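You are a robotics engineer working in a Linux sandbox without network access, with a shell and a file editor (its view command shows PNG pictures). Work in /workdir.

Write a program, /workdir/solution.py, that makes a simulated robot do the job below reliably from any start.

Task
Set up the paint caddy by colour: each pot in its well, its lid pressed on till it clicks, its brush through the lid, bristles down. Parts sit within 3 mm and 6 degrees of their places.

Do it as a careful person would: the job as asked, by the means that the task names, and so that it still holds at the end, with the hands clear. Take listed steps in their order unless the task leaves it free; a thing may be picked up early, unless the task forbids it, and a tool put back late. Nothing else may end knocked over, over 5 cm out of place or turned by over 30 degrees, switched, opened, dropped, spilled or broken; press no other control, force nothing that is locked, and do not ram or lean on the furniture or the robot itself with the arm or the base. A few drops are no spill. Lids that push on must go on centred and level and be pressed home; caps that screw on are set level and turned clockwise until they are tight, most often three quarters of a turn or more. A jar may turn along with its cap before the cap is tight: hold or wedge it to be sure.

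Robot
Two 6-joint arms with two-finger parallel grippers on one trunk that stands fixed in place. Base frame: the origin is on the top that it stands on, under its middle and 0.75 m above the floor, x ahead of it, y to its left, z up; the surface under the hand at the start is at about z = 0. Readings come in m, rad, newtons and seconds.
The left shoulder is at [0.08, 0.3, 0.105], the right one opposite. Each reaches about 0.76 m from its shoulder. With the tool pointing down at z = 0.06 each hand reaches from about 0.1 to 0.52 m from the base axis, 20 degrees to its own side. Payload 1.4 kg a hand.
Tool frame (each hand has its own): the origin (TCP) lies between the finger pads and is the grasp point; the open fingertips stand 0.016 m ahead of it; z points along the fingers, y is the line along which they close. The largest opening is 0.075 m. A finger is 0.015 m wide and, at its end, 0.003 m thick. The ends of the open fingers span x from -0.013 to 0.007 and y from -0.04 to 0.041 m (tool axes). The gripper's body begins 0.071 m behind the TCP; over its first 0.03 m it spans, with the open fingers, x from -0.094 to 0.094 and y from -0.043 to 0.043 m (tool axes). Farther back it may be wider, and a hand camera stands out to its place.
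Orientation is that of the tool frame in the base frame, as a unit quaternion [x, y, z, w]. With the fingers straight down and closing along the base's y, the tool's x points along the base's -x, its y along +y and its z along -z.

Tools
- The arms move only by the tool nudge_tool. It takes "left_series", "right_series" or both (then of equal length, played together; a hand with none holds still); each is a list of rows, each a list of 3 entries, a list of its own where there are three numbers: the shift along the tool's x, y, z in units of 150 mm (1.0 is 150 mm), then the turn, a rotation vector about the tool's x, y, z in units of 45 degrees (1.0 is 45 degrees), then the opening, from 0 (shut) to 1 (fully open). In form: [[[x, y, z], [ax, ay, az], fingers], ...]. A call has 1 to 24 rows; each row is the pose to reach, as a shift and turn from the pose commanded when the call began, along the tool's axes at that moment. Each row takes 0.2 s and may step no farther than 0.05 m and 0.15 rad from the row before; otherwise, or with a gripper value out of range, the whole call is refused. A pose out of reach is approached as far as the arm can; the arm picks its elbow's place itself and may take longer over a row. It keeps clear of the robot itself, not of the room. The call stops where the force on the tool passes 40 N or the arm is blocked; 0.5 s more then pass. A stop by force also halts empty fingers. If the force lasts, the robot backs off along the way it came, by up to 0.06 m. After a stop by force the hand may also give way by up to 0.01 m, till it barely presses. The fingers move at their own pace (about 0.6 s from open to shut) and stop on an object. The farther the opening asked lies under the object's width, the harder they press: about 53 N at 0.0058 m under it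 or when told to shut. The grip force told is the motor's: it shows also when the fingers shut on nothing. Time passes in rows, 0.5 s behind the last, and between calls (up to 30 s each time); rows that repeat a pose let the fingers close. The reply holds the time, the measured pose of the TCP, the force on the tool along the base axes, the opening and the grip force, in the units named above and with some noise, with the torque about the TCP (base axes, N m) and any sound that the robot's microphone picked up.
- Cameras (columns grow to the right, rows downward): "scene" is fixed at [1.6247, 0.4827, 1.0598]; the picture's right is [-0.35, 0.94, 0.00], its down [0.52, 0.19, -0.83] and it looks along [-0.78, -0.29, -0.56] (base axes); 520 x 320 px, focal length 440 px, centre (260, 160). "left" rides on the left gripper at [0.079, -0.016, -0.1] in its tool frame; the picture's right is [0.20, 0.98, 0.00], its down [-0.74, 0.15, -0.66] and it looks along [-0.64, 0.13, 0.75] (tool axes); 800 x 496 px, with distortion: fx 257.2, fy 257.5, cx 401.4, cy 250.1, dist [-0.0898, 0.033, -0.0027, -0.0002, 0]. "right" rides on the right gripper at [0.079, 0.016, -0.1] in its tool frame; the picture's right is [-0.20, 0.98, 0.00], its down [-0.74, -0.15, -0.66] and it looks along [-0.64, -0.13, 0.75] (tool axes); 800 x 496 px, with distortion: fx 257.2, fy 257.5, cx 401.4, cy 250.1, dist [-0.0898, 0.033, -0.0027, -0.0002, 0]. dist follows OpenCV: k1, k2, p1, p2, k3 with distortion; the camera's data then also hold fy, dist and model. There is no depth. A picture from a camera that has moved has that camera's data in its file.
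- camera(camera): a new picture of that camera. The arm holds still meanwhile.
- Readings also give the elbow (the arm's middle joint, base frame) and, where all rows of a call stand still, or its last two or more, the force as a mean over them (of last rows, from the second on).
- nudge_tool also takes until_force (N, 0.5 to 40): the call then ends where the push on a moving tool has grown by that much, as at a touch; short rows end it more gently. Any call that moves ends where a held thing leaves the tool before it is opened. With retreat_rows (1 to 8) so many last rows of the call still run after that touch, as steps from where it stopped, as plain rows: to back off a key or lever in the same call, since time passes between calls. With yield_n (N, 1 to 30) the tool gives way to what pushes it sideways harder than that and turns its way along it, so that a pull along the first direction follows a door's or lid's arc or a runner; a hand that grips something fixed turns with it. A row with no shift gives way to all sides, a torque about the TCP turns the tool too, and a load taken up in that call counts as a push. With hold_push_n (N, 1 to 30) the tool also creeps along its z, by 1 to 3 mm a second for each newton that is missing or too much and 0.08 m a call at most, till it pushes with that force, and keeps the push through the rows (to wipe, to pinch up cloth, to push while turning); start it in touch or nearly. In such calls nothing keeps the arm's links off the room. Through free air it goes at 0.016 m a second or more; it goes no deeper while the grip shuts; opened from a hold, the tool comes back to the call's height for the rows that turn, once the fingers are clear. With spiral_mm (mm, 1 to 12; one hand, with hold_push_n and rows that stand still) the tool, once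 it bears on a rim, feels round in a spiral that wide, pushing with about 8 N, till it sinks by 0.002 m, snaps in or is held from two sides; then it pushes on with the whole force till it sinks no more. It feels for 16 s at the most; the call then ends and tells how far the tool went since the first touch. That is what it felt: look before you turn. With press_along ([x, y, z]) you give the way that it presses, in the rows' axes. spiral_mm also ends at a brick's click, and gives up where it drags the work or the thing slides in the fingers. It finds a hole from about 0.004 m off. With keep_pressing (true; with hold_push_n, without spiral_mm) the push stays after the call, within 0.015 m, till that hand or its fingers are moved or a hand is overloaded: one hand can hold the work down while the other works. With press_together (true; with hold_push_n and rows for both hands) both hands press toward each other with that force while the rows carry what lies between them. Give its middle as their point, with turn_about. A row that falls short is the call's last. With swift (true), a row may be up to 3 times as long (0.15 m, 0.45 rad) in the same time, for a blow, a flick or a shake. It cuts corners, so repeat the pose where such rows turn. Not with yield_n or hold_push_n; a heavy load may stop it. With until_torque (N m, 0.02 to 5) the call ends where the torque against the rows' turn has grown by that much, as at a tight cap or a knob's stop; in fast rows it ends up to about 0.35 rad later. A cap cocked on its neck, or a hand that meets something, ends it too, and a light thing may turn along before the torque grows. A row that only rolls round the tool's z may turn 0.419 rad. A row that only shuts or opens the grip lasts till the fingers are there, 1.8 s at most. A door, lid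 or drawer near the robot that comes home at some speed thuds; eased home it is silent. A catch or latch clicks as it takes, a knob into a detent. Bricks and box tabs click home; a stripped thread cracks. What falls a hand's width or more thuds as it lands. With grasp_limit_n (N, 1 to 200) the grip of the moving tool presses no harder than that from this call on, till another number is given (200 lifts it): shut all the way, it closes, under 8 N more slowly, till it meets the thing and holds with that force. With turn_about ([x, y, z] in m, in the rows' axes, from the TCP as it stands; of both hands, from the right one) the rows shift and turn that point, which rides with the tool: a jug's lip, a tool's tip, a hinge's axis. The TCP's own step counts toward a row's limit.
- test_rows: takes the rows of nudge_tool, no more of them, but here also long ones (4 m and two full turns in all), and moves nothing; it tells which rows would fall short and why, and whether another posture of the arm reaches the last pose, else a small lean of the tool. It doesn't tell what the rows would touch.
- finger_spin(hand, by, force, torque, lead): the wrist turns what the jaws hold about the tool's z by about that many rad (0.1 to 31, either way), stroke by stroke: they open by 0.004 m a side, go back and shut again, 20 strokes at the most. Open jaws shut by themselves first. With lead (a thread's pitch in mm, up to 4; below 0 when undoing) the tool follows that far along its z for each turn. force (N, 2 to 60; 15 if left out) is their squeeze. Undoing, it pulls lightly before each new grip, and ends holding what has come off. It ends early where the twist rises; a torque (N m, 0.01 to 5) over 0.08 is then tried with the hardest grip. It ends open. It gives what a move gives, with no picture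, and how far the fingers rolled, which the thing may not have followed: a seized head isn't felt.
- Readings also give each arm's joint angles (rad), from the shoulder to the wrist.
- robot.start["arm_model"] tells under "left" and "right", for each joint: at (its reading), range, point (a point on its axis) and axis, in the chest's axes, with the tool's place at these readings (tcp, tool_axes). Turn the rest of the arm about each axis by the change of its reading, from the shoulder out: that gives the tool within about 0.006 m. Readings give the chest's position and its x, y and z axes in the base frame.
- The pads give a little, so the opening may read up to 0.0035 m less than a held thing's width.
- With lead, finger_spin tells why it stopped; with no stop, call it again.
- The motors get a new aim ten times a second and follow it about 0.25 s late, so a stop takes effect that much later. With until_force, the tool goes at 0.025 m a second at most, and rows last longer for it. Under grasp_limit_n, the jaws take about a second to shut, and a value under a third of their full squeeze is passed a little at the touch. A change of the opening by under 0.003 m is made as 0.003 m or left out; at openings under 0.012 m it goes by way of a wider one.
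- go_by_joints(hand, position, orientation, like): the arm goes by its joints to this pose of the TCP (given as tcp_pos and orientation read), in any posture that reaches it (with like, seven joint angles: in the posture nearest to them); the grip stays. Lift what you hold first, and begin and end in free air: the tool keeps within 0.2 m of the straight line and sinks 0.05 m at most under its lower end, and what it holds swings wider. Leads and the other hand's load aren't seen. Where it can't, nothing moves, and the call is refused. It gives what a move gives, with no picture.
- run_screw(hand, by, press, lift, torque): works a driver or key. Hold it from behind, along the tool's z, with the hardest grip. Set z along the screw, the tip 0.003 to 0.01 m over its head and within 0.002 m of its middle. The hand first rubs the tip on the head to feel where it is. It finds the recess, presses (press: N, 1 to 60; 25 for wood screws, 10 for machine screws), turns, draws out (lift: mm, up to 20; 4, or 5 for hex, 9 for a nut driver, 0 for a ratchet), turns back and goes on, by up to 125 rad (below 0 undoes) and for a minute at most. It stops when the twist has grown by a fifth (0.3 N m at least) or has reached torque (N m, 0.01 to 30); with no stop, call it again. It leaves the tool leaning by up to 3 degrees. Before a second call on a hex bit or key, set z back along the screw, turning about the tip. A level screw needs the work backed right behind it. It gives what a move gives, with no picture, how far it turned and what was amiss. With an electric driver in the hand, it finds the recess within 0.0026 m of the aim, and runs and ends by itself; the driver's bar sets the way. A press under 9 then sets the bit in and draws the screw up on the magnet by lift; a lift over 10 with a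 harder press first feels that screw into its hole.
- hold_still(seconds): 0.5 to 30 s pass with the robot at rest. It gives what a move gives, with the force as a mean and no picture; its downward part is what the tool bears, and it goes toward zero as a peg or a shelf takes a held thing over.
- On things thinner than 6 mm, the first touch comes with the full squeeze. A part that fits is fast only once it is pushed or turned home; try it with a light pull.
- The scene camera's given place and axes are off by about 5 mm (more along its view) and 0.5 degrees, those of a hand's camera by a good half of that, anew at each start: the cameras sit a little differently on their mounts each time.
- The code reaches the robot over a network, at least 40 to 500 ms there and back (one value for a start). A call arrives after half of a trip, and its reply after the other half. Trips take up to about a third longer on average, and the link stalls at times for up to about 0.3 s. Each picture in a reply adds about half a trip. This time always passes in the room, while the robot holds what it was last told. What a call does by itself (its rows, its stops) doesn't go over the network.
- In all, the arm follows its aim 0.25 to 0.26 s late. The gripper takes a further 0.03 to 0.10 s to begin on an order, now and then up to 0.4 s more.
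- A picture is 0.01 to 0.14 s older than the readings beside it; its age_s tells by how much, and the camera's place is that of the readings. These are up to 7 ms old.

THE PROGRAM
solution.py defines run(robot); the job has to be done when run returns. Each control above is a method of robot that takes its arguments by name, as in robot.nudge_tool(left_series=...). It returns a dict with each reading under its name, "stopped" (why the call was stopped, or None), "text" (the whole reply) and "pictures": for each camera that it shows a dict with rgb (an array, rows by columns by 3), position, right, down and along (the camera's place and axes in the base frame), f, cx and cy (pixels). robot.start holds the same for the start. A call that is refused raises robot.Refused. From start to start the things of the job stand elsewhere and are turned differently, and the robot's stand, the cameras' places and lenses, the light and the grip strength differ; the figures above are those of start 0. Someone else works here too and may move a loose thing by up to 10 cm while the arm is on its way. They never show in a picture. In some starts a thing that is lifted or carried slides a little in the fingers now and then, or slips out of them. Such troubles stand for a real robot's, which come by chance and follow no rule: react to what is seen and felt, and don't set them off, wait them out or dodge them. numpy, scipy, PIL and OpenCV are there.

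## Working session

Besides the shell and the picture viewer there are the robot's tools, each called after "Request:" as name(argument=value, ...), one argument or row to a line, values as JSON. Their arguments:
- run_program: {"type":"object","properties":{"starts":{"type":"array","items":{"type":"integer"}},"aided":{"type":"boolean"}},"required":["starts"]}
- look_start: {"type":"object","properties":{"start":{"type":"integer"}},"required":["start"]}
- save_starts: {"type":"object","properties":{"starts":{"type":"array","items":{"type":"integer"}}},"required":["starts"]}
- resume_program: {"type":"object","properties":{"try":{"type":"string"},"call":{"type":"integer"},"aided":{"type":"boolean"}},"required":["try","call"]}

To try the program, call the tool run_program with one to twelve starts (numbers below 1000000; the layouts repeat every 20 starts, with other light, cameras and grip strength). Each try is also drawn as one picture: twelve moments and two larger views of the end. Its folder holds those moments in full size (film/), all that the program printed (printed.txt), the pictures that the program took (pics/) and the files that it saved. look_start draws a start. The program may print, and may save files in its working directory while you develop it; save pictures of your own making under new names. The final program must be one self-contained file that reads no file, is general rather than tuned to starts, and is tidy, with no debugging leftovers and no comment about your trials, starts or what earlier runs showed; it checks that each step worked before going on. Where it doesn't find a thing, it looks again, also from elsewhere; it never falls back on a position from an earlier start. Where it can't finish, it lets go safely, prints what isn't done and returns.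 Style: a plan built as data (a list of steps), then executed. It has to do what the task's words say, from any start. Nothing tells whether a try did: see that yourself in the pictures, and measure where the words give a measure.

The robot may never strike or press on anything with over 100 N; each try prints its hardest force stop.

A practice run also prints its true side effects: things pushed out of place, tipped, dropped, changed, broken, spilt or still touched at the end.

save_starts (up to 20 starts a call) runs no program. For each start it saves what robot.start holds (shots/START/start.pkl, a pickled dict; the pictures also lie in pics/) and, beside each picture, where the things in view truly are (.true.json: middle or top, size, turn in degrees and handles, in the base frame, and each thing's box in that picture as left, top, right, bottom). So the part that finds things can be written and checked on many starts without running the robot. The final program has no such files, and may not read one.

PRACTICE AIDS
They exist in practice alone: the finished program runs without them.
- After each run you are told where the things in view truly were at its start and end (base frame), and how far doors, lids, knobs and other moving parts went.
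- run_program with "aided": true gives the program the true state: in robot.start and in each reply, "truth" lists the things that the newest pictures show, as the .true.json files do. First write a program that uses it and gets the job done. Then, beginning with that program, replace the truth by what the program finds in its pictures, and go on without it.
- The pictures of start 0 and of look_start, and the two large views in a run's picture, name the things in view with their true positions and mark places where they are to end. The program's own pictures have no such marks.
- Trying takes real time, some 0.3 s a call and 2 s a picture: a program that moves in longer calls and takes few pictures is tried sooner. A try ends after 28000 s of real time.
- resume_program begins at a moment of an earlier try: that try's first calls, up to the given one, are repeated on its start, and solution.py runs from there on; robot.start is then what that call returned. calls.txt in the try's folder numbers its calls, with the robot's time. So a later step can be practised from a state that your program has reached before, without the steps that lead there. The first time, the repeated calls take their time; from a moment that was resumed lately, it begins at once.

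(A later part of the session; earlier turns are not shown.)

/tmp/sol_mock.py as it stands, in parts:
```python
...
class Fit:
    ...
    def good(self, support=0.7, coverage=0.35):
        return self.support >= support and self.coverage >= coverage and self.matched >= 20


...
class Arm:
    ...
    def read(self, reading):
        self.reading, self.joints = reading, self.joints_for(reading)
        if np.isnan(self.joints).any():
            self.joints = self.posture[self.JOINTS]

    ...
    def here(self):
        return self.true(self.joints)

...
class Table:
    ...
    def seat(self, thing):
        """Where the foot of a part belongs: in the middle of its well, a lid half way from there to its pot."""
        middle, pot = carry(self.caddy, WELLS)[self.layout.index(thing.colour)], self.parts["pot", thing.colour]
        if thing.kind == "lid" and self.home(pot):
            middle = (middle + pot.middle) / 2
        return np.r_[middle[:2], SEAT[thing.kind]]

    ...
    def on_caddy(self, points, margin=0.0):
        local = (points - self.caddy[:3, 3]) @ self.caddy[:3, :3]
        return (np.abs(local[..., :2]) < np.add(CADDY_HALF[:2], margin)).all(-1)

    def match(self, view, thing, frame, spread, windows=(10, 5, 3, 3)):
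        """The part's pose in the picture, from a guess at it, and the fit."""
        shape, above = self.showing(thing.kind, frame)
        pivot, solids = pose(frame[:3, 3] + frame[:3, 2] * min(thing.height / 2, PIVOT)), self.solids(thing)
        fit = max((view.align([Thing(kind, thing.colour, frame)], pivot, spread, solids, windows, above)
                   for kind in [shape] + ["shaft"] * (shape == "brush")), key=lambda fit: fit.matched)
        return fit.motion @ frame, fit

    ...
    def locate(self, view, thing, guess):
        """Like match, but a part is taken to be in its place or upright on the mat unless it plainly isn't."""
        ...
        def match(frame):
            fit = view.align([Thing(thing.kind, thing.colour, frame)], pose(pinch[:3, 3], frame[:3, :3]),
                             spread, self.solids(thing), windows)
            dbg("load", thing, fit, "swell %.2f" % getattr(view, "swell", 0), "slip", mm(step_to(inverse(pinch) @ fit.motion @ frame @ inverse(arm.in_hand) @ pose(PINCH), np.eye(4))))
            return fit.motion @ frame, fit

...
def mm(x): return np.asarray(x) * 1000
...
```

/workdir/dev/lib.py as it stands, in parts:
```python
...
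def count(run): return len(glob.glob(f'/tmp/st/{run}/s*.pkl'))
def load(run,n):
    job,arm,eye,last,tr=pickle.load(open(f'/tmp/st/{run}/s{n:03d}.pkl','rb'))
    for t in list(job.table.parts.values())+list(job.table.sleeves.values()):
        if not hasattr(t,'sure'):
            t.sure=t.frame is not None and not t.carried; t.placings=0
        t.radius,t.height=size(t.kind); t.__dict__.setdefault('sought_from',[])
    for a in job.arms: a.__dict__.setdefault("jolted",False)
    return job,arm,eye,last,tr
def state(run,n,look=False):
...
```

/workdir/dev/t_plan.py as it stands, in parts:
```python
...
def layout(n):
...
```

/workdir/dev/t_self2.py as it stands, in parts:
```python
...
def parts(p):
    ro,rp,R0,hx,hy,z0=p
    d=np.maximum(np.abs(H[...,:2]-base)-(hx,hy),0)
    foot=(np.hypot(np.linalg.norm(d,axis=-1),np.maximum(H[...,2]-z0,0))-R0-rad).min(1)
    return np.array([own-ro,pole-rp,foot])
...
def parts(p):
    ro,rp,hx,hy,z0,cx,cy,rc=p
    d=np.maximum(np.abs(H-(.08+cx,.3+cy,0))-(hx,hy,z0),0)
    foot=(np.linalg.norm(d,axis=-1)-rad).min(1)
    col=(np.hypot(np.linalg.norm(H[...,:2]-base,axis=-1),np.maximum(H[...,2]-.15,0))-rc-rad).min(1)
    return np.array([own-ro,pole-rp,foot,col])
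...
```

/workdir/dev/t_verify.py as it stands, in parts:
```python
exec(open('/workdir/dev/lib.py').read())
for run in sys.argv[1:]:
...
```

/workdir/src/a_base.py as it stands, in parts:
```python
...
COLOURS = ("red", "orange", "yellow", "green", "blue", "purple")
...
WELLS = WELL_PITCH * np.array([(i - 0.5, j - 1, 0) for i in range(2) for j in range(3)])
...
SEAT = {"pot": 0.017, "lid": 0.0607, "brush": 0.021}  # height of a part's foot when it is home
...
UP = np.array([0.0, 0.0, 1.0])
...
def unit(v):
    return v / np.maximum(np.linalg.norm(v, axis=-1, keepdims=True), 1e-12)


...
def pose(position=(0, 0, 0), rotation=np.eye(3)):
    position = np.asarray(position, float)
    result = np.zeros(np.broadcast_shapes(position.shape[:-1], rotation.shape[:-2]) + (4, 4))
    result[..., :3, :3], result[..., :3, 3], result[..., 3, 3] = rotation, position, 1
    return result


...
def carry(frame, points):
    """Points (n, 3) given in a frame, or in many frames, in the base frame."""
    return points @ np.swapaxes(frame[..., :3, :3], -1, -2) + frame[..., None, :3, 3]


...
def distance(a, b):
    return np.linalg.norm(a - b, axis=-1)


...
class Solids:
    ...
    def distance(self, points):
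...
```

```bash
cd /workdir; for r in 010_start18 012_start18; do grep -h "placed" runs/$r/printed.txt runs/$r/dbg.txt 2>/dev/null | cut -c1-130; done; grep "check .* \(pot\|lid\)\|choose" runs/017_start318/dbg.txt | cut -c1-140 | head -60
```

```text
[62 p17 124s] placed green pot True home True TRUE mid [305.  37.  45.] tilt 0 mine-true [-12.7   3.7   0. ]
[87 p20 155s] placed blue pot True home True TRUE mid [305. 125.  45.] tilt 0 mine-true [-12.9   3.3   0.2]
[113 p23 190s] placed purple pot True home True TRUE mid [304. 214.  45.] tilt 0 mine-true [-13.8   2.4  -0.2]
[139 p26 224s] placed red pot True home True TRUE mid [216.  36.  45.] tilt 0 mine-true [-11.9   2.4   0. ]
[165 p29 258s] placed orange pot True home True TRUE mid [216. 124.  45.] tilt 0 mine-true [-13.1   2.5  -0.3]
[193 p32 294s] placed yellow pot True home True TRUE mid [216. 213.  45.] tilt 0 mine-true [-13.2   2.3  -0.3]
[226 p36 349s] placed green lid True home True TRUE mid [305.  36.  69.] tilt 0 mine-true [-12.7   3.6   0. ]
[254 p39 394s] placed blue lid True home True TRUE mid [305.  36.  69.] tilt 0 mine-true [-12.7  92.2   0. ]
[281 p42 430s] placed purple lid True home True TRUE mid [277. 330.  17.] tilt 0 mine-true [  13.9 -113.5   52. ]
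[309 p45 466s] placed red lid True home True TRUE mid [217.  37.  69.] tilt 0 mine-true [-12.3   2.3   0.2]
[338 p48 508s] placed orange lid True home True TRUE mid [216. 124.  69.] tilt 0 mine-true [-13.1   2.5   0.1]
[373 p52 554s] placed yellow lid True home False TRUE mid [403. 312.  17.] tilt 0 mine-true [-13.8   2.8  -1.4]
[486 p69 698s] placed yellow lid True home False TRUE mid [402. 312.  17.] tilt 0 mine-true [-14.3   2.8  -1.2]
[603 p83 857s] placed yellow lid True home False TRUE mid [403. 312.  17.] tilt 0 mine-true [-14.5   2.9  -1.1]
[711 p95 1004s] placed yellow lid True home False TRUE mid [403. 310.  17.] tilt 0 mine-true [-13.6   3.2  -0.7]
[816 p108 1146s] placed yellow lid True home False TRUE mid [397. 320.  17.] tilt 0 mine-true [-14.6   3.   -0.7]
[849 p111 1182s] placed green brush True home True TRUE mid [306.  35.  96.] tilt 1 mine-true [-14.4   4.9  -0.1]
[876 p114 1212s] placed blue brush True home True TRUE mid [307. 126.  96.] tilt 0 mine-true [-14.6   3.6  -0.1]
[904 p117 1244s] placed purple brush True home True TRUE mid [306. 212.  96.] tilt 0 mine-true [-14.8   3.4  -0. ]
[937 p120 1281s] placed red brush True home True TRUE mid [215.  38.  96.] tilt 3 mine-true [-11.7   2.8  -0.1]
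[973 p123 1319s] placed orange brush True home True TRUE mid [217. 123.  96.] tilt 1 mine-true [-14.2   3.7  -0. ]
[1117 p145 1498s] placed yellow lid True home False TRUE mid [404. 312.  17.] tilt 0 mine-true [-14.4   3.4  -1.2]
[1258 p170 1664s] placed yellow lid True home False TRUE mid [403. 313.  17.] tilt 0 mine-true [-14.3   3.9  -0.3]
[1517 p210 2012s] placed yellow lid True home False TRUE mid [403. 312.  17.] tilt 0 mine-true [-15.7   2.8  -1. ]
[1652 p234 2178s] placed yellow lid True home False TRUE mid [403. 311.  17.] tilt 0 mine-true [-14.4   4.1  -1. ]
[1771 p251 2332s] placed yellow lid True home False TRUE mid [403. 311.  17.] tilt 0 mine-true [-14.    3.6  -0.9]
[1914 p275 2505s] placed yellow lid True home False TRUE mid [403. 311.  17.] tilt 0 mine-true [-13.9   3.5  -0.8]
[63 p17 139s] placed green pot True home True TRUE mid [303.  37.  45.] tilt 0 mine-true [-13.4   1.9  -0.3]
[88 p20 171s] placed blue pot True home True TRUE mid [305. 126.  45.] tilt 0 mine-true [-13.8   0.9   0.3]
[114 p23 207s] placed purple pot True home True TRUE mid [304. 214.  45.] tilt 0 mine-true [-14.7   0.9  -0.3]
[140 p26 242s] placed red pot True home True TRUE mid [215.  36.  45.] tilt 0 mine-true [-12.6   1.9   0.1]
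[166 p29 275s] placed orange pot True home True TRUE mid [217. 125.  45.] tilt 0 mine-true [-14.    0.7  -0. ]
[199 p34 323s] placed yellow pot True home True TRUE mid [216. 213.  45.] tilt 0 mine-true [-14.    0.8  -0.4]
[229 p37 372s] placed green lid True home True TRUE mid [304.  36.  69.] tilt 0 mine-true [-13.    1.7   0.1]
[258 p40 417s] placed blue lid True home True TRUE mid [304.  36.  69.] tilt 0 mine-true [-12.7  90.3   0.1]
[286 p43 453s] placed purple lid True home True TRUE mid [277. 330.  17.] tilt 0 mine-true [  13.1 -115.8   52. ]
[313 p46 489s] placed red lid True home True TRUE mid [216.  36.  69.] tilt 0 mine-true [-12.7   1.3   0.3]
[345 p49 534s] placed orange lid True home True TRUE mid [217. 124.  69.] tilt 0 mine-true [-13.9   1.4   0.2]
[379 p54 576s] placed yellow lid True home True TRUE mid [217. 213.  69.] tilt 0 mine-true [-14.6   1.1   0.2]
[408 p57 609s] placed green brush True home True TRUE mid [305.  35.  96.] tilt 0 mine-true [-13.9   3.3  -0. ]
[437 p60 641s] placed blue brush True home True TRUE mid [306. 125.  96.] tilt 0 mine-true [-14.7   2.4  -0.1]
[466 p63 675s] placed purple brush True home True TRUE mid [303. 213.  96.] tilt 0 mine-true [-13.3   1.   -0. ]
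[496 p66 710s] placed red brush True home True TRUE mid [216.  36.  96.] tilt 0 mine-true [-13.1   2.1  -0. ]
[526 p69 744s] placed orange brush True home False TRUE mid [215. 125.  96.] tilt 3 mine-true [-14.2   1.7  -0.1]
[555 p72 773s] placed orange brush True home True TRUE mid [218. 124.  96.] tilt 1 mine-true [-15.1   2.6  -0. ]
[584 p75 805s] placed yellow brush True home True TRUE mid [217. 213.  96.] tilt 0 mine-true [-14.7   1.7  -0.1]
[36 p14 94s] choose green pot [263.2 -76.7   9. ] ax[-0. -0.] left cost 7.3 tilt 20.0 yaw -53.0  [290.4  39.1  17. ]
[65 p18 132s] check green pot [0.1 0.9 0. ] ax[0. 0.] <30 s0.86 c0.70>
[65 p18 132s] choose blue pot [175.1 -78.1  13. ] ax[0. 0.] left cost 7.1 tilt 15.0 yaw -68.0  [290.2 127.1  17. ]
[94 p22 166s] check blue pot [0.5 0.5 0.2] ax[0. 0.] <32 s0.91 c0.69>
[94 p22 166s] choose purple pot [ 303.  -173.6   11.2] ax[0. 0.] left cost 12.0 tilt 35.0 yaw -22.0  [289.9 215.1  17. ]
[120 p26 200s] check purple pot [-0.2 -0.2  0.1] ax[0. 0.] <39 s0.89 c0.88>
[120 p26 200s] choose red pot [ 227.2 -187.7   10.9] ax[0. 0.] right cost 8.5 tilt 15.0 yaw 38.0  [202.4  38.8  17. ]
[147 p30 235s] check red pot [ 0.6 -0.   0. ] ax[-0.  0.] <31 s0.86 c0.71>
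[147 p30 235s] choose orange pot [355.6 -59.6   8.7] ax[-0.  0.] right cost 8.4 tilt 25.0 yaw 53.0  [202.2 126.8  17. ]
[174 p34 267s] check orange pot [1.  0.2 0.2] ax[-0.  0.] <34 s0.97 c0.69>
[174 p34 267s] choose yellow pot [ 117.3 -152.2   11.2] ax[-14.3  -1.8] right cost 12.8 tilt 35.0 yaw 142.0  [201.9 214.8  17. ]
[201 p38 302s] check yellow pot [-0.5 -0.7 -0.3] ax[-0. -0.] <38 s0.86 c0.88>
[201 p38 302s] choose green lid [174.3 331.3   9.4] ax[ 0. -0.] left cost 9.6 tilt 10.0 yaw 53.0  [290.5  39.5  60.7]
[232 p42 350s] check green lid [-0.8  0.   0. ] ax[ 0. -0.] <38 s1.00 c0.54>
[232 p42 350s] choose blue lid [447.1 300.4   8.6] ax[ 0. -0.] left cost 7.9 tilt 15.0 yaw 0.0  [290.4 127.3  60.7]
[263 p46 396s] check blue lid [-0.2 -0.2 -0.1] ax[-0.  0.] <41 s1.00 c0.59>
[263 p46 396s] choose purple lid [263.8 419.3  10. ] ax[ 0. -0.] left cost 7.4 tilt 15.0 yaw 30.0  [289.8 215.   60.7]
[293 p50 433s] check purple lid [ 0.2 -0.   0. ] ax[-0.  0.] <39 s1.00 c0.56>
[293 p50 433s] choose red lid [262.  332.2   8.2] ax[ 0. -0.] left cost 7.8 tilt 15.0 yaw 7.0  [202.7  38.8  60.7]
[321 p54 469s] check red lid [-0.4 -0.5  0.2] ax[0. 0.] <40 s1.00 c0.57>
[321 p54 469s] choose orange lid [173.7 417.    9.4] ax[ 0. -0.] left cost 7.8 tilt 15.0 yaw 68.0  [202.7 126.9  60.7]
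[351 p58 510s] check orange lid [-0.4  0.1  0.1] ax[ 0. -0.] <39 s1.00 c0.56>
[351 p58 510s] choose yellow lid [333.1 355.4   8.3] ax[-0. -0.] left cost 7.8 tilt 15.0 yaw 15.0  [201.7 214.5  60.7]
[383 p63 552s] check yellow lid [ 0.1 -0.6  0.1] ax[-0. -0.] <31 s0.72 c0.61>
[383 p63 552s] choose green brush [382.7 253.1   9. ] ax[-0.  -0.1] left cost 5.2 tilt 30.0 yaw -38.0  [290.4  39.1  21. ]
[416 p68 590s] choose blue brush [386.2   1.2   8.9] ax[ 0.  -0.1] left cost 5.9 tilt 30.0 yaw -75.0  [290.2 127.1  21. ]
[455 p73 630s] choose purple brush [387.4 101.8   8.9] ax[-0. -0.] left cost 5.5 tilt 25.0 yaw -68.0  [289.9 215.1  21. ]
[490 p78 667s] choose red brush [382.6 204.1   8.9] ax[-0.1  0. ] left cost 4.8 tilt 30.0 yaw -30.0  [202.4  38.8  21. ]
[528 p83 708s] choose orange brush [387.1  51.5   8.9] ax[-0. -0.] left cost 4.9 tilt 30.0 yaw -22.0  [202.2 126.8  21. ]
[562 p88 743s] choose yellow brush [387.1 152.6   8.9] ax[0.  0.1] left cost 4.9 tilt 30.0 yaw -22.0  [201.9 214.8  21. ]
```

Request:
look_start(
  start=318,
)

```text
time: 0.0
left_tcp_pos: [0.3087, 0.2954, 0.1176]
left_orientation: [-0.002, 1.0, -0.005, 0.003]
left_ft_force: [-0.4, -0.1, 0.3]
left_torque: [-0.03, -0.04, -0.01]
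left_finger_gap: 0.075
left_grasp_force: 0.1
left_joint angles: [0.009, 0.073, 0.0, 1.778, 1.285, 1.56, 0.012]
left_elbow: [0.0991, 0.3, 0.368]
right_tcp_pos: [0.3987, -0.295, 0.12]
right_orientation: [0.002, 1.0, 0.004, -0.01]
right_ft_force: [0.7, -0.6, -0.5]
right_torque: [0.04, -0.01, 0.0]
right_finger_gap: 0.075
right_grasp_force: 0.1
right_joint angles: [0.009, 0.454, 0.0, 1.29, 1.417, 1.56, 0.01]
right_elbow: [0.1961, -0.2991, 0.3421]
chest position: [0.0002, 0.0001, 0.105]
chest axes: [[1.0, 0.0, 0.0], [0.0, 1.0, 0.0], [0.0, 0.0, 1.0]]
pictures: runs/018_start318/pics/000_scene.png, runs/018_start318/pics/000_right.png, runs/018_start318/pics/000_left.png
```

View /workdir/runs/018_start318/pics/000_scene.png

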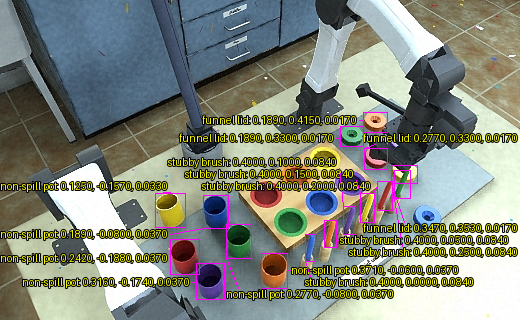

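```bash
cd /workdir; export OMP_NUM_THREADS=1; cat dev/replay.py; cat dev/lib.py
```

```text
"""replay.py RUN_START [own] [prof] [ov]: feed a run's replies to its own solution.py (own) or the current one; states go to /tmp/st/RUN_START, overlays to /tmp/ov"""
import sys,pickle,glob,os,numpy as np,cv2,shutil
run=glob.glob("/workdir/runs/%03d_start%s"%(int(sys.argv[1].split("_")[0]),(sys.argv[1].split("_")+["*"])[1]))[0]
start,log=pickle.load(open(run+'/log.pkl','rb'))
pics=sorted((f for f in glob.glob(run+'/pics/*.png') if not os.path.basename(f).startswith('000')),key=lambda f:int(os.path.basename(f).split('_')[0]))
class End(BaseException): pass
LAST={}
class Robot:
    replay=True
    class Refused(Exception): pass
    def __init__(s): s.start=start; s.i=0; s.p=0
    def __getattr__(s,name):
        def call(**kw):
            if s.i>=len(log): raise End('log ends')
            n,k,r=log[s.i]; s.i+=1
            if n!=name: raise End(f'diverged at {s.i}: {name} for {n}')
            if n=='camera':
                LAST.update(meta=list(r['pictures'].values())[0],path=pics[s.p])
                r=dict(r); r['pictures']={c:dict(p,rgb=cv2.imread(pics[s.p])[...,::-1]) for c,p in r['pictures'].items()}; s.p+=1
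            return r
        return call
path=run+'/solution.py' if 'own' in sys.argv else '/workdir/solution.py'
G={}; exec(compile(open(path).read(),path,'exec'),G)
G['checkpoint']=lambda *a,**k:None
if 'ov' in sys.argv:
    shutil.rmtree('/tmp/ov',ignore_errors=True); os.makedirs('/tmp/ov'); G['KEEP_DIR']='/tmp/ov'
if 'prof' not in sys.argv:
    D='/tmp/st/'+sys.argv[1]; shutil.rmtree(D,ignore_errors=True); os.makedirs(D)
    _pic=G['Arm'].picture; _ji=G['Job'].__init__; J=[]
    def ji(self,r): J.append(self); _ji(self,r)
    G['Job'].__init__=ji
    def picture(arm):
        v=_pic(arm); lo,J[0].lookouts=J[0].lookouts,None
        pickle.dump((J[0],arm,v.eye,dict(LAST),G['_STATE'].get('truth')),open(f'{D}/s{v.number:03d}.pkl','wb')); J[0].lookouts=lo; return v
    G['Arm'].picture=picture
def go():
    try: G['run'](Robot())
    except End as e: print(e)
if 'prof' in sys.argv:
    import cProfile,pstats; cProfile.run('go()','/tmp/prof'); pstats.Stats('/tmp/prof').sort_stats('cumtime').print_stats(45)
else: go()
import pickle,time,sys,json,glob,os,io,contextlib
_src=''.join(open(os.environ.get('SRC','/workdir/src')+'/'+f).read() for f in ['a_base.py','b_vision.py','c_arm.py','c2_table.py','d_job.py'])
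_p=f'/tmp/lib_src{os.getpid()%10}.py'; open(_p,'w').write(_src+open('/workdir/dev/shim.py').read())
exec(compile(open(_p).read(),_p,'exec'))
quiet=lambda: contextlib.redirect_stdout(io.StringIO())
def count(run): return len(glob.glob(f'/tmp/st/{run}/s*.pkl'))
def load(run,n):
    job,arm,eye,last,tr=pickle.load(open(f'/tmp/st/{run}/s{n:03d}.pkl','rb'))
    for t in list(job.table.parts.values())+list(job.table.sleeves.values()):
        if not hasattr(t,'sure'):
            t.sure=t.frame is not None and not t.carried; t.placings=0
        t.radius,t.height=size(t.kind); t.__dict__.setdefault('sought_from',[])
    for a in job.arms: a.__dict__.setdefault("jolted",False)
    return job,arm,eye,last,tr
def state(run,n,look=False):
    job,arm,eye,last,tr=load(run,n); _STATE['truth']=tr; _STATE['pics']=n
    v=View(dict(last['meta'],rgb=cv2.imread(last['path'])[...,::-1]),eye)
    if look:
        class R:
            def camera(s,camera): return dict(pictures={camera:dict(last['meta'],rgb=cv2.imread(last['path'])[...,::-1])})
        arm.robot=R()
        with quiet():
            v=job.look(arm)
            if arm.held and look!='only': v.measured=job.table.measure_load(arm,v)
    return job,arm,v
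def montage(views,cols=2,scale=2,crop=(150,650,0,350)):
    ims=[]
    for v in views:
        i=draw(v,scale)[crop[2]*scale:crop[3]*scale,crop[0]*scale:crop[1]*scale].copy(); cv2.putText(i,str(v.number),(5,i.shape[0]-8),0,.8,(255,255,255),2); ims.append(i)
    while len(ims)%cols: ims.append(0*ims[0])
    cv2.imwrite('/workdir/v.png',np.vstack([np.hstack(ims[i:i+cols]) for i in range(0,len(ims),cols)]))
```

```bash
cd /workdir; export OMP_NUM_THREADS=1; time (printf '%s\n' 318 311 316 308 319 301 | xargs -P2 -I{} sh -c 'python3 dev/replay.py 17_{} own > /tmp/r_17_{}.txt 2>&1'); tail -qn1 /tmp/r_17_*.txt
```

```text
real 62 cpu 59 sim 873
real 79 cpu 76 sim 1004
real 85 cpu 83 sim 1193
real 94 cpu 90 sim 1229
real 65 cpu 62 sim 786
real 60 cpu 57 sim 800
real	3m47.753s
user	6m56.886s
sys	0m13.834s
```

```bash
cd /workdir; export OMP_NUM_THREADS=1; cat > dev/t_lid.py <<'E'
# every measurement of the homed lids (offset from the well's middle), against rings alone
exec(open('/workdir/dev/lib.py').read())
for run in sys.argv[1:]:
    rows={}
    for n in range(40,count(run)+1):
        job,arm,eye,last,tr=load(run,n); T=job.table
        if not T.on_caddy(arm.here[:3,3],.02) or not any(t.clicked for t in T.parts.values()): continue
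        job,arm,v=state(run,n,'only'); T=job.table
        if not v.anchored: continue
        for c in COLOURS:
            t=T.parts['lid',c]
            if not t.clicked or t is arm.held: continue
            w=np.r_[carry(T.caddy,WELLS)[T.layout.index(c)][:2],SEAT['lid']]
            if distance(w[:2],arm.here[:2,3])>.03: continue
            f,fit=T.match(v,t,pose(w),np.array([.002,.002,.002,.004,.004,.0005]),(6,4,3,3))
            if fit.good(.7,.3): rows.setdefault(c,[]).append('%d%s%s'%(n,'h' if arm.held else '',mm(f[:2,3]-w[:2]).round(1)))
    print(run)
    for c in T.layout: print('  ',c,mm(carry(T.caddy,WELLS)[T.layout.index(c)][:2]).round(),*rows.get(c,[])[:9])
E
(python3 dev/t_lid.py 17_318 17_311 17_301 > /tmp/a.txt & python3 dev/t_lid.py 17_316 17_308 17_319 > /tmp/b.txt; wait); cat /tmp/a.txt /tmp/b.txt | cut -c1-200
```

```text
17_318
   purple [290. 215.] 50[ 0.2 -0.2] 75h[ 0.  -0.2] 76h[ 0.  -0.2] 77h[ 0.5 -0. ] 78[ 0.6 -0.1]
   blue [290. 127.] 46[0.1 0.1] 70h[-0.1  0.2] 71h[-0.2  0.2] 72h[2.  0.7] 73[1.1 0.5]
   green [290.  39.] 42[-0.8  0.6] 65h[-0.8  0.5] 66h[-0.8  0.5] 67h[-0.5 -0.1] 68[-0.2 -0.2]
   yellow [202. 215.] 63[-0.1 -0.9] 90h[-0.1 -1.2] 91h[-0.1 -1.2] 92h[ 0.2 -0.3] 93[ 0.8 -0.7]
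   orange [202. 127.] 58[-0.   0.3] 85h[0.5 0.1] 86h[0.9 0.2] 87h[0.2 0.5] 88[1.2 0.1]
   red [202.  39.] 54[-0.  -0.5] 80h[ 0.2 -0.6] 81h[ 0.2 -0.5] 82h[ 0.  -0.4] 83[ 1.  -0.5]
17_311
   purple [ 339. -162.] 53[ 0.3 -0.2] 103h[ 0.2 -0.1] 104h[ 0.3 -0.1] 105h[-0.3 -0.5] 106[-0.3 -0.5]
   blue [338. -74.] 57[-0.2  1.1] 108h[0. 1.] 109h[-0.  1.] 110h[-0.9 -0.6] 111[-0.9 -0.5]
   green [338.  14.] 61[0.9 1.4] 113h[0.9 1.1] 114h[1.  1.2] 115h[1.1 1.3] 116[0.5 1. ]
   yellow [ 427. -161.] 41[-1.1  0.6] 63h[-1.3  0.6] 64h[-1.   0.6] 65h[ 0.1 -0.1] 66[-0.3  0.1]
   orange [426. -73.] 45[1.1 0.2] 68h[0.3 0. ] 69h[0.2 0.1] 70h[-0.8 -0.8] 71[-1.5 -0.7]
   red [426.  15.] 49[1.3 0.7] 74h[1.3 0.7] 75h[1.4 0.7] 76[1.  0.6] 77[1.3 0.7] 78h[1.1 0.7] 79h[2.1 1.1] 80h[2.3 1. ] 81[1.4 0.8]
17_301
   red [434.   8.] 51[1.1 0.8] 81h[1.2 0.8] 82h[1.4 1. ] 83[1.  0.7] 84[1.  0.7] 85h[0.9 0.7] 86h[1.3 1. ] 87h[1.5 1.1] 88[0.9 0.7]
   orange [433. -80.] 47[ 0.8 -0.4] 75h[ 0.5 -0.3] 76h[ 0.2 -0.4] 77h[-1.2 -0.8] 78[-1.3 -0.4]
   yellow [ 432. -168.] 43[-0.6  0.4] 65h[-0.6  0.5] 66h[-0.6  0.5] 67h[-0.4  0.2] 68[-0.5  0.1] 69[-0.6  0.1] 70h[-1.   0.1] 71h[-0.9 -0.3] 72h[-0.7 -0.7]
   green [346.  10.] 63[0.5 1.5] 100h[0.4 1.2] 101h[0.4 1.2] 102h[0.5 1.2] 103[0.3 1.1]
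   blue [345. -78.] 59[0.7 0.9] 95h[0.7 0.7] 96h[0.7 0.7] 97h[-0.8 -0.1] 98[-0.9 -0.5]
   purple [ 344. -166.] 55[0.2 1. ] 90h[0.1 1. ] 91h[0.1 1. ] 92h[0.2 0.5] 93[-0.6 -0.1]
17_316
   purple [ 331. -165.] 55[-0.6  0.8] 107h[-0.5  0.8] 108h[-0.7  0.8] 109h[-0.8 -0.2] 110[-0.8 -0.5] 111[-0.8 -0.4] 112h[-0.7 -0.6] 113h[-0.8 -0.6] 114h[-0.1 -0.6]
   blue [332. -77.] 61[-1.   0.1] 117h[-0.9  0.2] 118h[-1.   0.2] 119h[-1.  -0.1] 120[-1.  -0.3]
   green [333.  11.] 65[0.6 1.2] 122h[0.5 1. ] 123h[0.5 1.1] 124h[0.8 1.3] 125[0.6 1. ]
   yellow [ 419. -166.] 43[-1.1  0.6] 67h[-1.3  0.5] 68h[-1.3  0.5] 69h[-0.9 -0.5] 70[-1.1 -0.8]
   orange [420. -78.] 47[0.9 0.5] 72h[0.6 0.5] 73h[0.7 0.5] 74h[-0.1 -0.3] 75[-0.9 -0.3]
   red [421.  10.] 51[1.6 0.9] 77h[1.3 0.6] 78h[2.  1.1] 79h[1.8 0.9] 80[1.5 0.7] 81[1.6 0.7] 82h[1.3 0.6] 83h[2.1 1.1] 84h[1.9 0.9]
17_308
   purple [ 356. -158.] 55[0.3 0.2] 95h[-0.   0.3] 96h[-0.1  0.3] 97h[0.  0.2] 98[ 0.  -0.4]
   blue [355. -70.] 59[-0.3  0.5] 100h[-0.5  0.5] 101h[-0.4  0.5] 102h[-0.2  0.6] 103[-0.2  0.2]
   green [354.  18.] 63[0.2 1.5] 105h[-0.1  1.4] 106h[0.1 1.4] 107h[0.2 1.3] 108[0.1 1.3] 109[0.1 1.3] 110h[0.1 1.4] 111h[0.2 1.5] 112h[0.5 1.2]
   yellow [ 444. -157.] 43[-1.2  0.5] 65h[-1.3  0.5] 66h[-1.2  0.6] 67h[-0.8  0.4] 68[-0.5 -0.1]
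   orange [443. -69.] 47[0.8 0.5] 70h[0.4 0.5] 71h[0.3 0.5] 72h[ 0.1 -0.5] 73[-0.3 -0.3]
   red [442.  19.] 51[0.9 1.3] 75h[0.7 1.2] 76h[1.  1.4] 77h[0.5 0.7] 78[-0.2  0.6] 79[0.1 0.8] 81h[0.4 1. ] 82h[0.7 0.9] 83[0.7 1.1]
17_319
   purple [ 347. -163.] 53[ 0.  -0.5] 78h[-0.1 -0.4] 79h[-0.2 -0.5] 80h[-0.1 -0.5] 81[-0.1 -0.5]
   blue [347. -75.] 57[-0.9  0.5] 83h[-0.9  0.5] 84h[-1.   0.5] 85h[-1.  -0.1] 86[-0.5  0.1]
   green [347.  13.] 61[-0.2  1.4] 88h[-0.2  1. ] 89h[-0.5  1.1] 90h[-0.2  1.3] 91[0.  1.1]
   yellow [ 435. -163.] 41[-0.1  0.8] 63h[-0.2  0.7] 64h[-0.2  0.7] 65h[-0.4 -0.4] 66[-0.8 -0.6]
   orange [435. -75.] 45[0.5 0.8] 68h[0.7 1. ] 69h[0.7 1.1] 70h[-1.1 -0.6] 71[-1.  -0.2]
   red [435.  13.] 49[0.9 1.1] 73h[0.6 1.7] 74h[0.5 1.4] 75h[0.8 1. ] 76[0.6 1.1]
```

```bash
cd /workdir; export OMP_NUM_THREADS=1; cat dev/t_tip.py; cat > dev/t_bias.py <<'E'
# brush after release against where the hand was reckoned to have it; lid's shift; in the hand's axes (along, outward)
exec(open('/workdir/dev/lib.py').read())
def lid_at(T,v,c):
    t=T.parts['lid',c]; w=np.r_[carry(T.caddy,WELLS)[T.layout.index(c)][:2],SEAT['lid']]
    f,fit=T.match(v,t,pose(w),np.array([.002,.002,.002,.004,.004,.0005]),(6,4,3,3))
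    return f[:3,3]-w if fit.good(.7,.3) else np.full(3,np.nan)
out=[]
for run in sys.argv[1:]:
    hist=[]
    for n in range(40,count(run)+1):
        job,arm,eye,last,tr=load(run,n)
        if arm.held and arm.held.kind=='brush': hist.append((n,arm.held.colour)); continue
        if not hist: continue
        c=hist[0][1]; first=hist[0][0]; hist=[]
        t0=job.table.parts['brush',c]
        if t0.frame is None or not job.table.on_caddy(t0.middle): continue
        rel=t0.frame.copy()
        j0,a0,v0=state(run,first,'only'); l0=lid_at(j0.table,v0,c)
        job,arm,v=state(run,n,'only'); T=job.table; t=T.parts['brush',c]
        l1=lid_at(T,v,c); f,fit=T.locate(v,t,pose(T.seat(t))); w=T.seat(t)
        al=unit(-arm.here[:3,0]*(1,1,0)); side=np.cross(UP,al)*(-1 if arm.name=='right' else 1); R=np.array([al,side])
        at=lambda F,h: carry(F,UP[None]*h)[0]-w
        row=dict(run=run,n=n,c=c,k=t.placings,arm=arm.name,well=T.layout.index(c),yaw=np.degrees(np.arctan2(al[1],al[0])),R=R,l0=l0,l1=l1,rel=at(rel,.047),relfoot=at(rel,0),hole=at(f,.047),top=at(f,.14),ax=f[:3,2],relax=rel[:3,2],tilt=np.degrees(np.arccos(-arm.here[2,2])),ok=fit.good(.8,.5))
        out.append(row)
pickle.dump(out,open('/tmp/bias_%s.pkl'%sys.argv[1],'wb'))
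E
(python3 dev/t_bias.py 17_318 17_311 17_301 16_218 16_210 16_201 16_202 16_204 16_206 15_100 15_103 15_105 15_108 15_109 15_110 > /tmp/a.txt 2>&1 & python3 dev/t_bias.py 17_316 17_308 17_319 16_207 16_215 16_217 16_200 16_203 16_213 15_111 15_112 15_113 15_114 15_116 15_119 > /tmp/b.txt 2>&1; wait); cat /tmp/a.txt /tmp/b.txt | tail -5; ls /tmp/bias_*
```

```text
import glob,re,sys,numpy as np
np.set_printoptions(precision=1,suppress=True,linewidth=200)
num=lambda s:np.array([float(x) for x in re.findall(r'-?\d+\.?\d*',s)])
rows=[]
for d in sorted(sum([glob.glob('runs/%s_*'%a) for a in sys.argv[1:]],[])):
    L=open(d+'/dbg.txt').read().splitlines(); cnt={}
    for i,l in enumerate(L):
        m=re.search(r'\] placed (\w+) brush True home',l)
        if not m: continue
        cnt[m[1]]=cnt.get(m[1],0)+1
        j=max(k for k in range(i) if 'pause ' in L[k]); seg=L[j:i]
        steps=[x for x in seg if ' sink ' in x or ' turn ' in x]
        v=num(steps[-1].split('s] ')[1].split('[',1)[1]); z=sum('sink 0.0' in x for x in steps)
        ch=[x for x in seg if 'check %s brush'%m[1] in x][-1]; c=num(ch.split('brush')[1])
        ld=num([x for x in L[:j] if 'load %s brush'%m[1] in x][-1].split('slip')[1])
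        arm=[x for x in L[:j] if 'choose %s brush'%m[1] in x][-1]
        rows.append((int(d[5:8]),cnt[m[1]],z,v[2],np.hypot(*v[:2]),np.hypot(*v[3:5]),np.hypot(*c[3:5]),c[6],ld[3],ld[5],'left' in arm,"red orange yellow green blue purple".split().index(m[1])))
R=np.array(rows); R=R[R[:,7]>.9]; tip=R[:,6]>1.9
print(len(R),tip.mean())
def by(name,x,edges):
    print(name,*['%s-%s: %d/%d'%(a,b,tip[(x>=a)&(x<b)].sum(),((x>=a)&(x<b)).sum()) for a,b in zip(edges,edges[1:])],sep='  ')
by('run',R[:,0],sorted(set(R[:,0].astype(int)))+[99]); by('placing',R[:,1],[1,2,3,9]); by('zeros',R[:,2],[0,1,2,3,4,20]); by('left',R[:,3],[-9,-.5,0,.5,1,9]); by('lateral',R[:,4],[0,.4,.8,1.2,9]); by('tilt',R[:,5],[0,4,7,10,14,99]); by('slip x',R[:,8],[-9,-.5,0,.5,1,9]);by('slip z',R[:,9],[-9,-.5,0,.5,1,2,9]); by('left arm',R[:,10],[0,1,2]); by('colour',R[:,11],range(7))
print(np.histogram(R[:,6],np.arange(0,6.1,.5))[0])
/tmp/bias_17_316.pkl
/tmp/bias_17_318.pkl
```

```bash
cd /workdir; cat > dev/t_bias2.py <<'E'
import pickle,glob,numpy as np
np.set_printoptions(precision=2,suppress=True,linewidth=200)
R=[r for f in glob.glob('/tmp/bias_*.pkl') for r in pickle.load(open(f,'rb')) if r['ok']]
print(len(R))
def show(name,rows):
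    if not rows: return
    def st(f):
        a=np.array([f(r) for r in rows])*1000; return '%s±%s'%(np.nanmean(a,0),np.nanstd(a,0))
    print(name,len(rows),'yaw %.0f'%np.mean([r['yaw'] for r in rows]),'\n   hand: hole-rel',st(lambda r:r['R']@(r['hole']-r['rel'])),'lid shift',st(lambda r:r['R']@(r['l1']-r['l0'])),'rel',st(lambda r:r['R']@r['rel']),'hole-lid',st(lambda r:r['R']@(r['hole']-r['l1'])),'lean',st(lambda r:r['R']@r['ax']*.0573),
      '\n   base: hole-rel',st(lambda r:(r['hole']-r['rel'])[:2]),'lid before',st(lambda r:r['l0'][:2]),'lid after',st(lambda r:r['l1'][:2]),'hole',st(lambda r:r['hole'][:2]),'lean',st(lambda r:r['ax'][:2]*.0573))
F=[r for r in R if r['k']==1 and '18' not in r['run'][-2:]]
for a in ('left','right'):
    show(a+' first',[r for r in R if r['k']==1 and r['arm']==a]); show(a+' redo',[r for r in R if r['k']>1 and r['arm']==a])
for w in range(6): show('well %d'%w,[r for r in F if r['well']==w and r['arm']=='right'])
E
python3 dev/t_bias2.py
```

```text
239
left first 35 yaw -39 
   hand: hole-rel [-0.16  0.47]±[0.64 0.71] lid shift [ 0.09 -0.07]±[0.45 0.4 ] rel [0.29 0.12]±[0.56 0.45] hole-lid [0.15 0.  ]±[0.72 0.51] lean [0.6  0.25]±[0.83 0.51] 
   base: hole-rel [0.21 0.49]±[0.66 0.67] lid before [0.32 0.56]±[0.57 0.83] lid after [0.35 0.45]±[0.52 0.75] hole [0.48 0.37]±[0.5  0.59] lean [ 0.62 -0.2 ]±[0.85 0.46]
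left redo 8 yaw -41 
   hand: hole-rel [-1.01  0.35]±[0.93 0.51] lid shift [-0.24 -0.24]±[0.58 0.2 ] rel [ 0.99 -0.02]±[0.9  0.46] hole-lid [-0.21 -0.17]±[0.88 0.47] lean [0.14 0.12]±[1.42 0.72] 
   base: hole-rel [-0.62  0.86]±[0.79 0.73] lid before [0.79 0.27]±[0.15 0.51] lid after [0.5  0.35]±[0.51 0.49] hole [0.19 0.3 ]±[0.66 0.59] lean [0.17 0.08]±[1.44 0.68]
right first 143 yaw 31 
   hand: hole-rel [-0.1   0.34]±[0.67 0.68] lid shift [-0.38  0.23]±[0.66 0.36] rel [ 0.1  -0.25]±[0.63 0.51] hole-lid [0.13 0.32]±[0.71 0.53] lean [0.2  0.12]±[1.   0.74] 
   base: hole-rel [ 0.09 -0.33]±[0.67 0.68] lid before [-0.05  0.55]±[0.67 0.46] lid after [-0.27  0.16]±[0.69 0.66] hole [ 0.03 -0.07]±[0.43 0.6 ] lean [0.22 0.05]±[0.99 0.76]
right redo 53 yaw 33 
   hand: hole-rel [-0.8  -0.06]±[1.43 0.61] lid shift [0.28 0.08]±[0.33 0.48] rel [ 0.23 -0.1 ]±[0.76 0.57] hole-lid [-1.5  -0.16]±[1.82 0.55] lean [-1.27  0.07]±[2.91 0.7 ] 
   base: hole-rel [-0.71 -0.4 ]±[1.24 0.92] lid before [0.44 0.44]±[0.83 0.69] lid after [0.72 0.57]±[0.91 0.65] hole [-0.57 -0.2 ]±[1.07 0.68] lean [-1.04 -0.78]±[2.5  1.61]
well 0 20 yaw 27 
   hand: hole-rel [-0.04  0.2 ]±[0.54 0.69] lid shift [-0.15  0.14]±[0.34 0.45] rel [ 0.14 -0.07]±[0.57 0.5 ] hole-lid [-0.09  0.25]±[0.49 0.46] lean [0.55 0.06]±[0.94 0.73] 
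   base: hole-rel [ 0.03 -0.22]±[0.56 0.67] lid before [0.18 0.42]±[0.65 0.47] lid after [0.09 0.22]±[0.6  0.52] hole [ 0.12 -0.06]±[0.34 0.66] lean [0.51 0.26]±[0.94 0.72]
well 1 26 yaw 34 
   hand: hole-rel [-0.13  0.41]±[0.48 0.4 ] lid shift [-0.82  0.29]±[0.62 0.36] rel [ 0.04 -0.18]±[0.53 0.43] hole-lid [0.57 0.56]±[0.48 0.31] lean [-0.06  0.28]±[0.62 0.35] 
   base: hole-rel [ 0.11 -0.4 ]±[0.35 0.53] lid before [-0.21  0.58]±[0.49 0.31] lid after [-0.72 -0.11]±[0.49 0.48] hole [ 0.05 -0.25]±[0.29 0.37] lean [ 0.12 -0.29]±[0.62 0.33]
well 2 27 yaw 32 
   hand: hole-rel [0.03 0.27]±[0.74 0.68] lid shift [0.06 0.25]±[0.3  0.32] rel [ 0.04 -0.44]±[0.64 0.36] hole-lid [-0.07  0.27]±[0.81 0.57] lean [0.26 0.01]±[1.09 0.6 ] 
   base: hole-rel [ 0.16 -0.21]±[0.65 0.77] lid before [-0.37  0.71]±[0.64 0.46] lid after [-0.23  0.54]±[0.61 0.7 ] hole [-0.08  0.19]±[0.48 0.62] lean [0.17 0.23]±[0.9  0.85]
well 3 25 yaw 31 
   hand: hole-rel [-0.16  0.45]±[0.45 0.72] lid shift [0.04 0.26]±[0.34 0.38] rel [ 0.35 -0.33]±[0.57 0.48] hole-lid [0.05 0.38]±[0.64 0.43] lean [0.58 0.27]±[0.63 0.37] 
   base: hole-rel [ 0.09 -0.48]±[0.52 0.66] lid before [-0.26  0.61]±[0.76 0.48] lid after [-0.14  0.39]±[0.67 0.65] hole [ 0.16 -0.01]±[0.33 0.62] lean [0.59 0.16]±[0.56 0.51]
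well 4 25 yaw 32 
   hand: hole-rel [-0.13  0.29]±[0.69 0.88] lid shift [-1.14  0.22]±[0.66 0.35] rel [-0.12 -0.2 ]±[0.6  0.57] hole-lid [0.54 0.16]±[0.49 0.66] lean [-0.43 -0.02]±[0.76 1.13] 
   base: hole-rel [ 0.06 -0.29]±[0.8  0.79] lid before [0.16 0.35]±[0.5 0.5] lid after [-0.69 -0.37]±[0.48 0.54] hole [-0.14 -0.21]±[0.48 0.63] lean [-0.36 -0.21]±[0.99 0.94]
well 5 20 yaw 29 
   hand: hole-rel [-0.17  0.4 ]±[0.99 0.6 ] lid shift [-0.26  0.16]±[0.44 0.3 ] rel [ 0.19 -0.23]±[0.74 0.64] hole-lid [-0.35  0.26]±[0.71 0.55] lean [0.41 0.13]±[1.43 0.9 ] 
   base: hole-rel [ 0.07 -0.37]±[1.04 0.55] lid before [0.4  0.54]±[0.61 0.45] lid after [0.26 0.3 ]±[0.69 0.49] hole [ 0.1  -0.09]±[0.55 0.59] lean [0.37 0.22]±[1.47 0.84]
```

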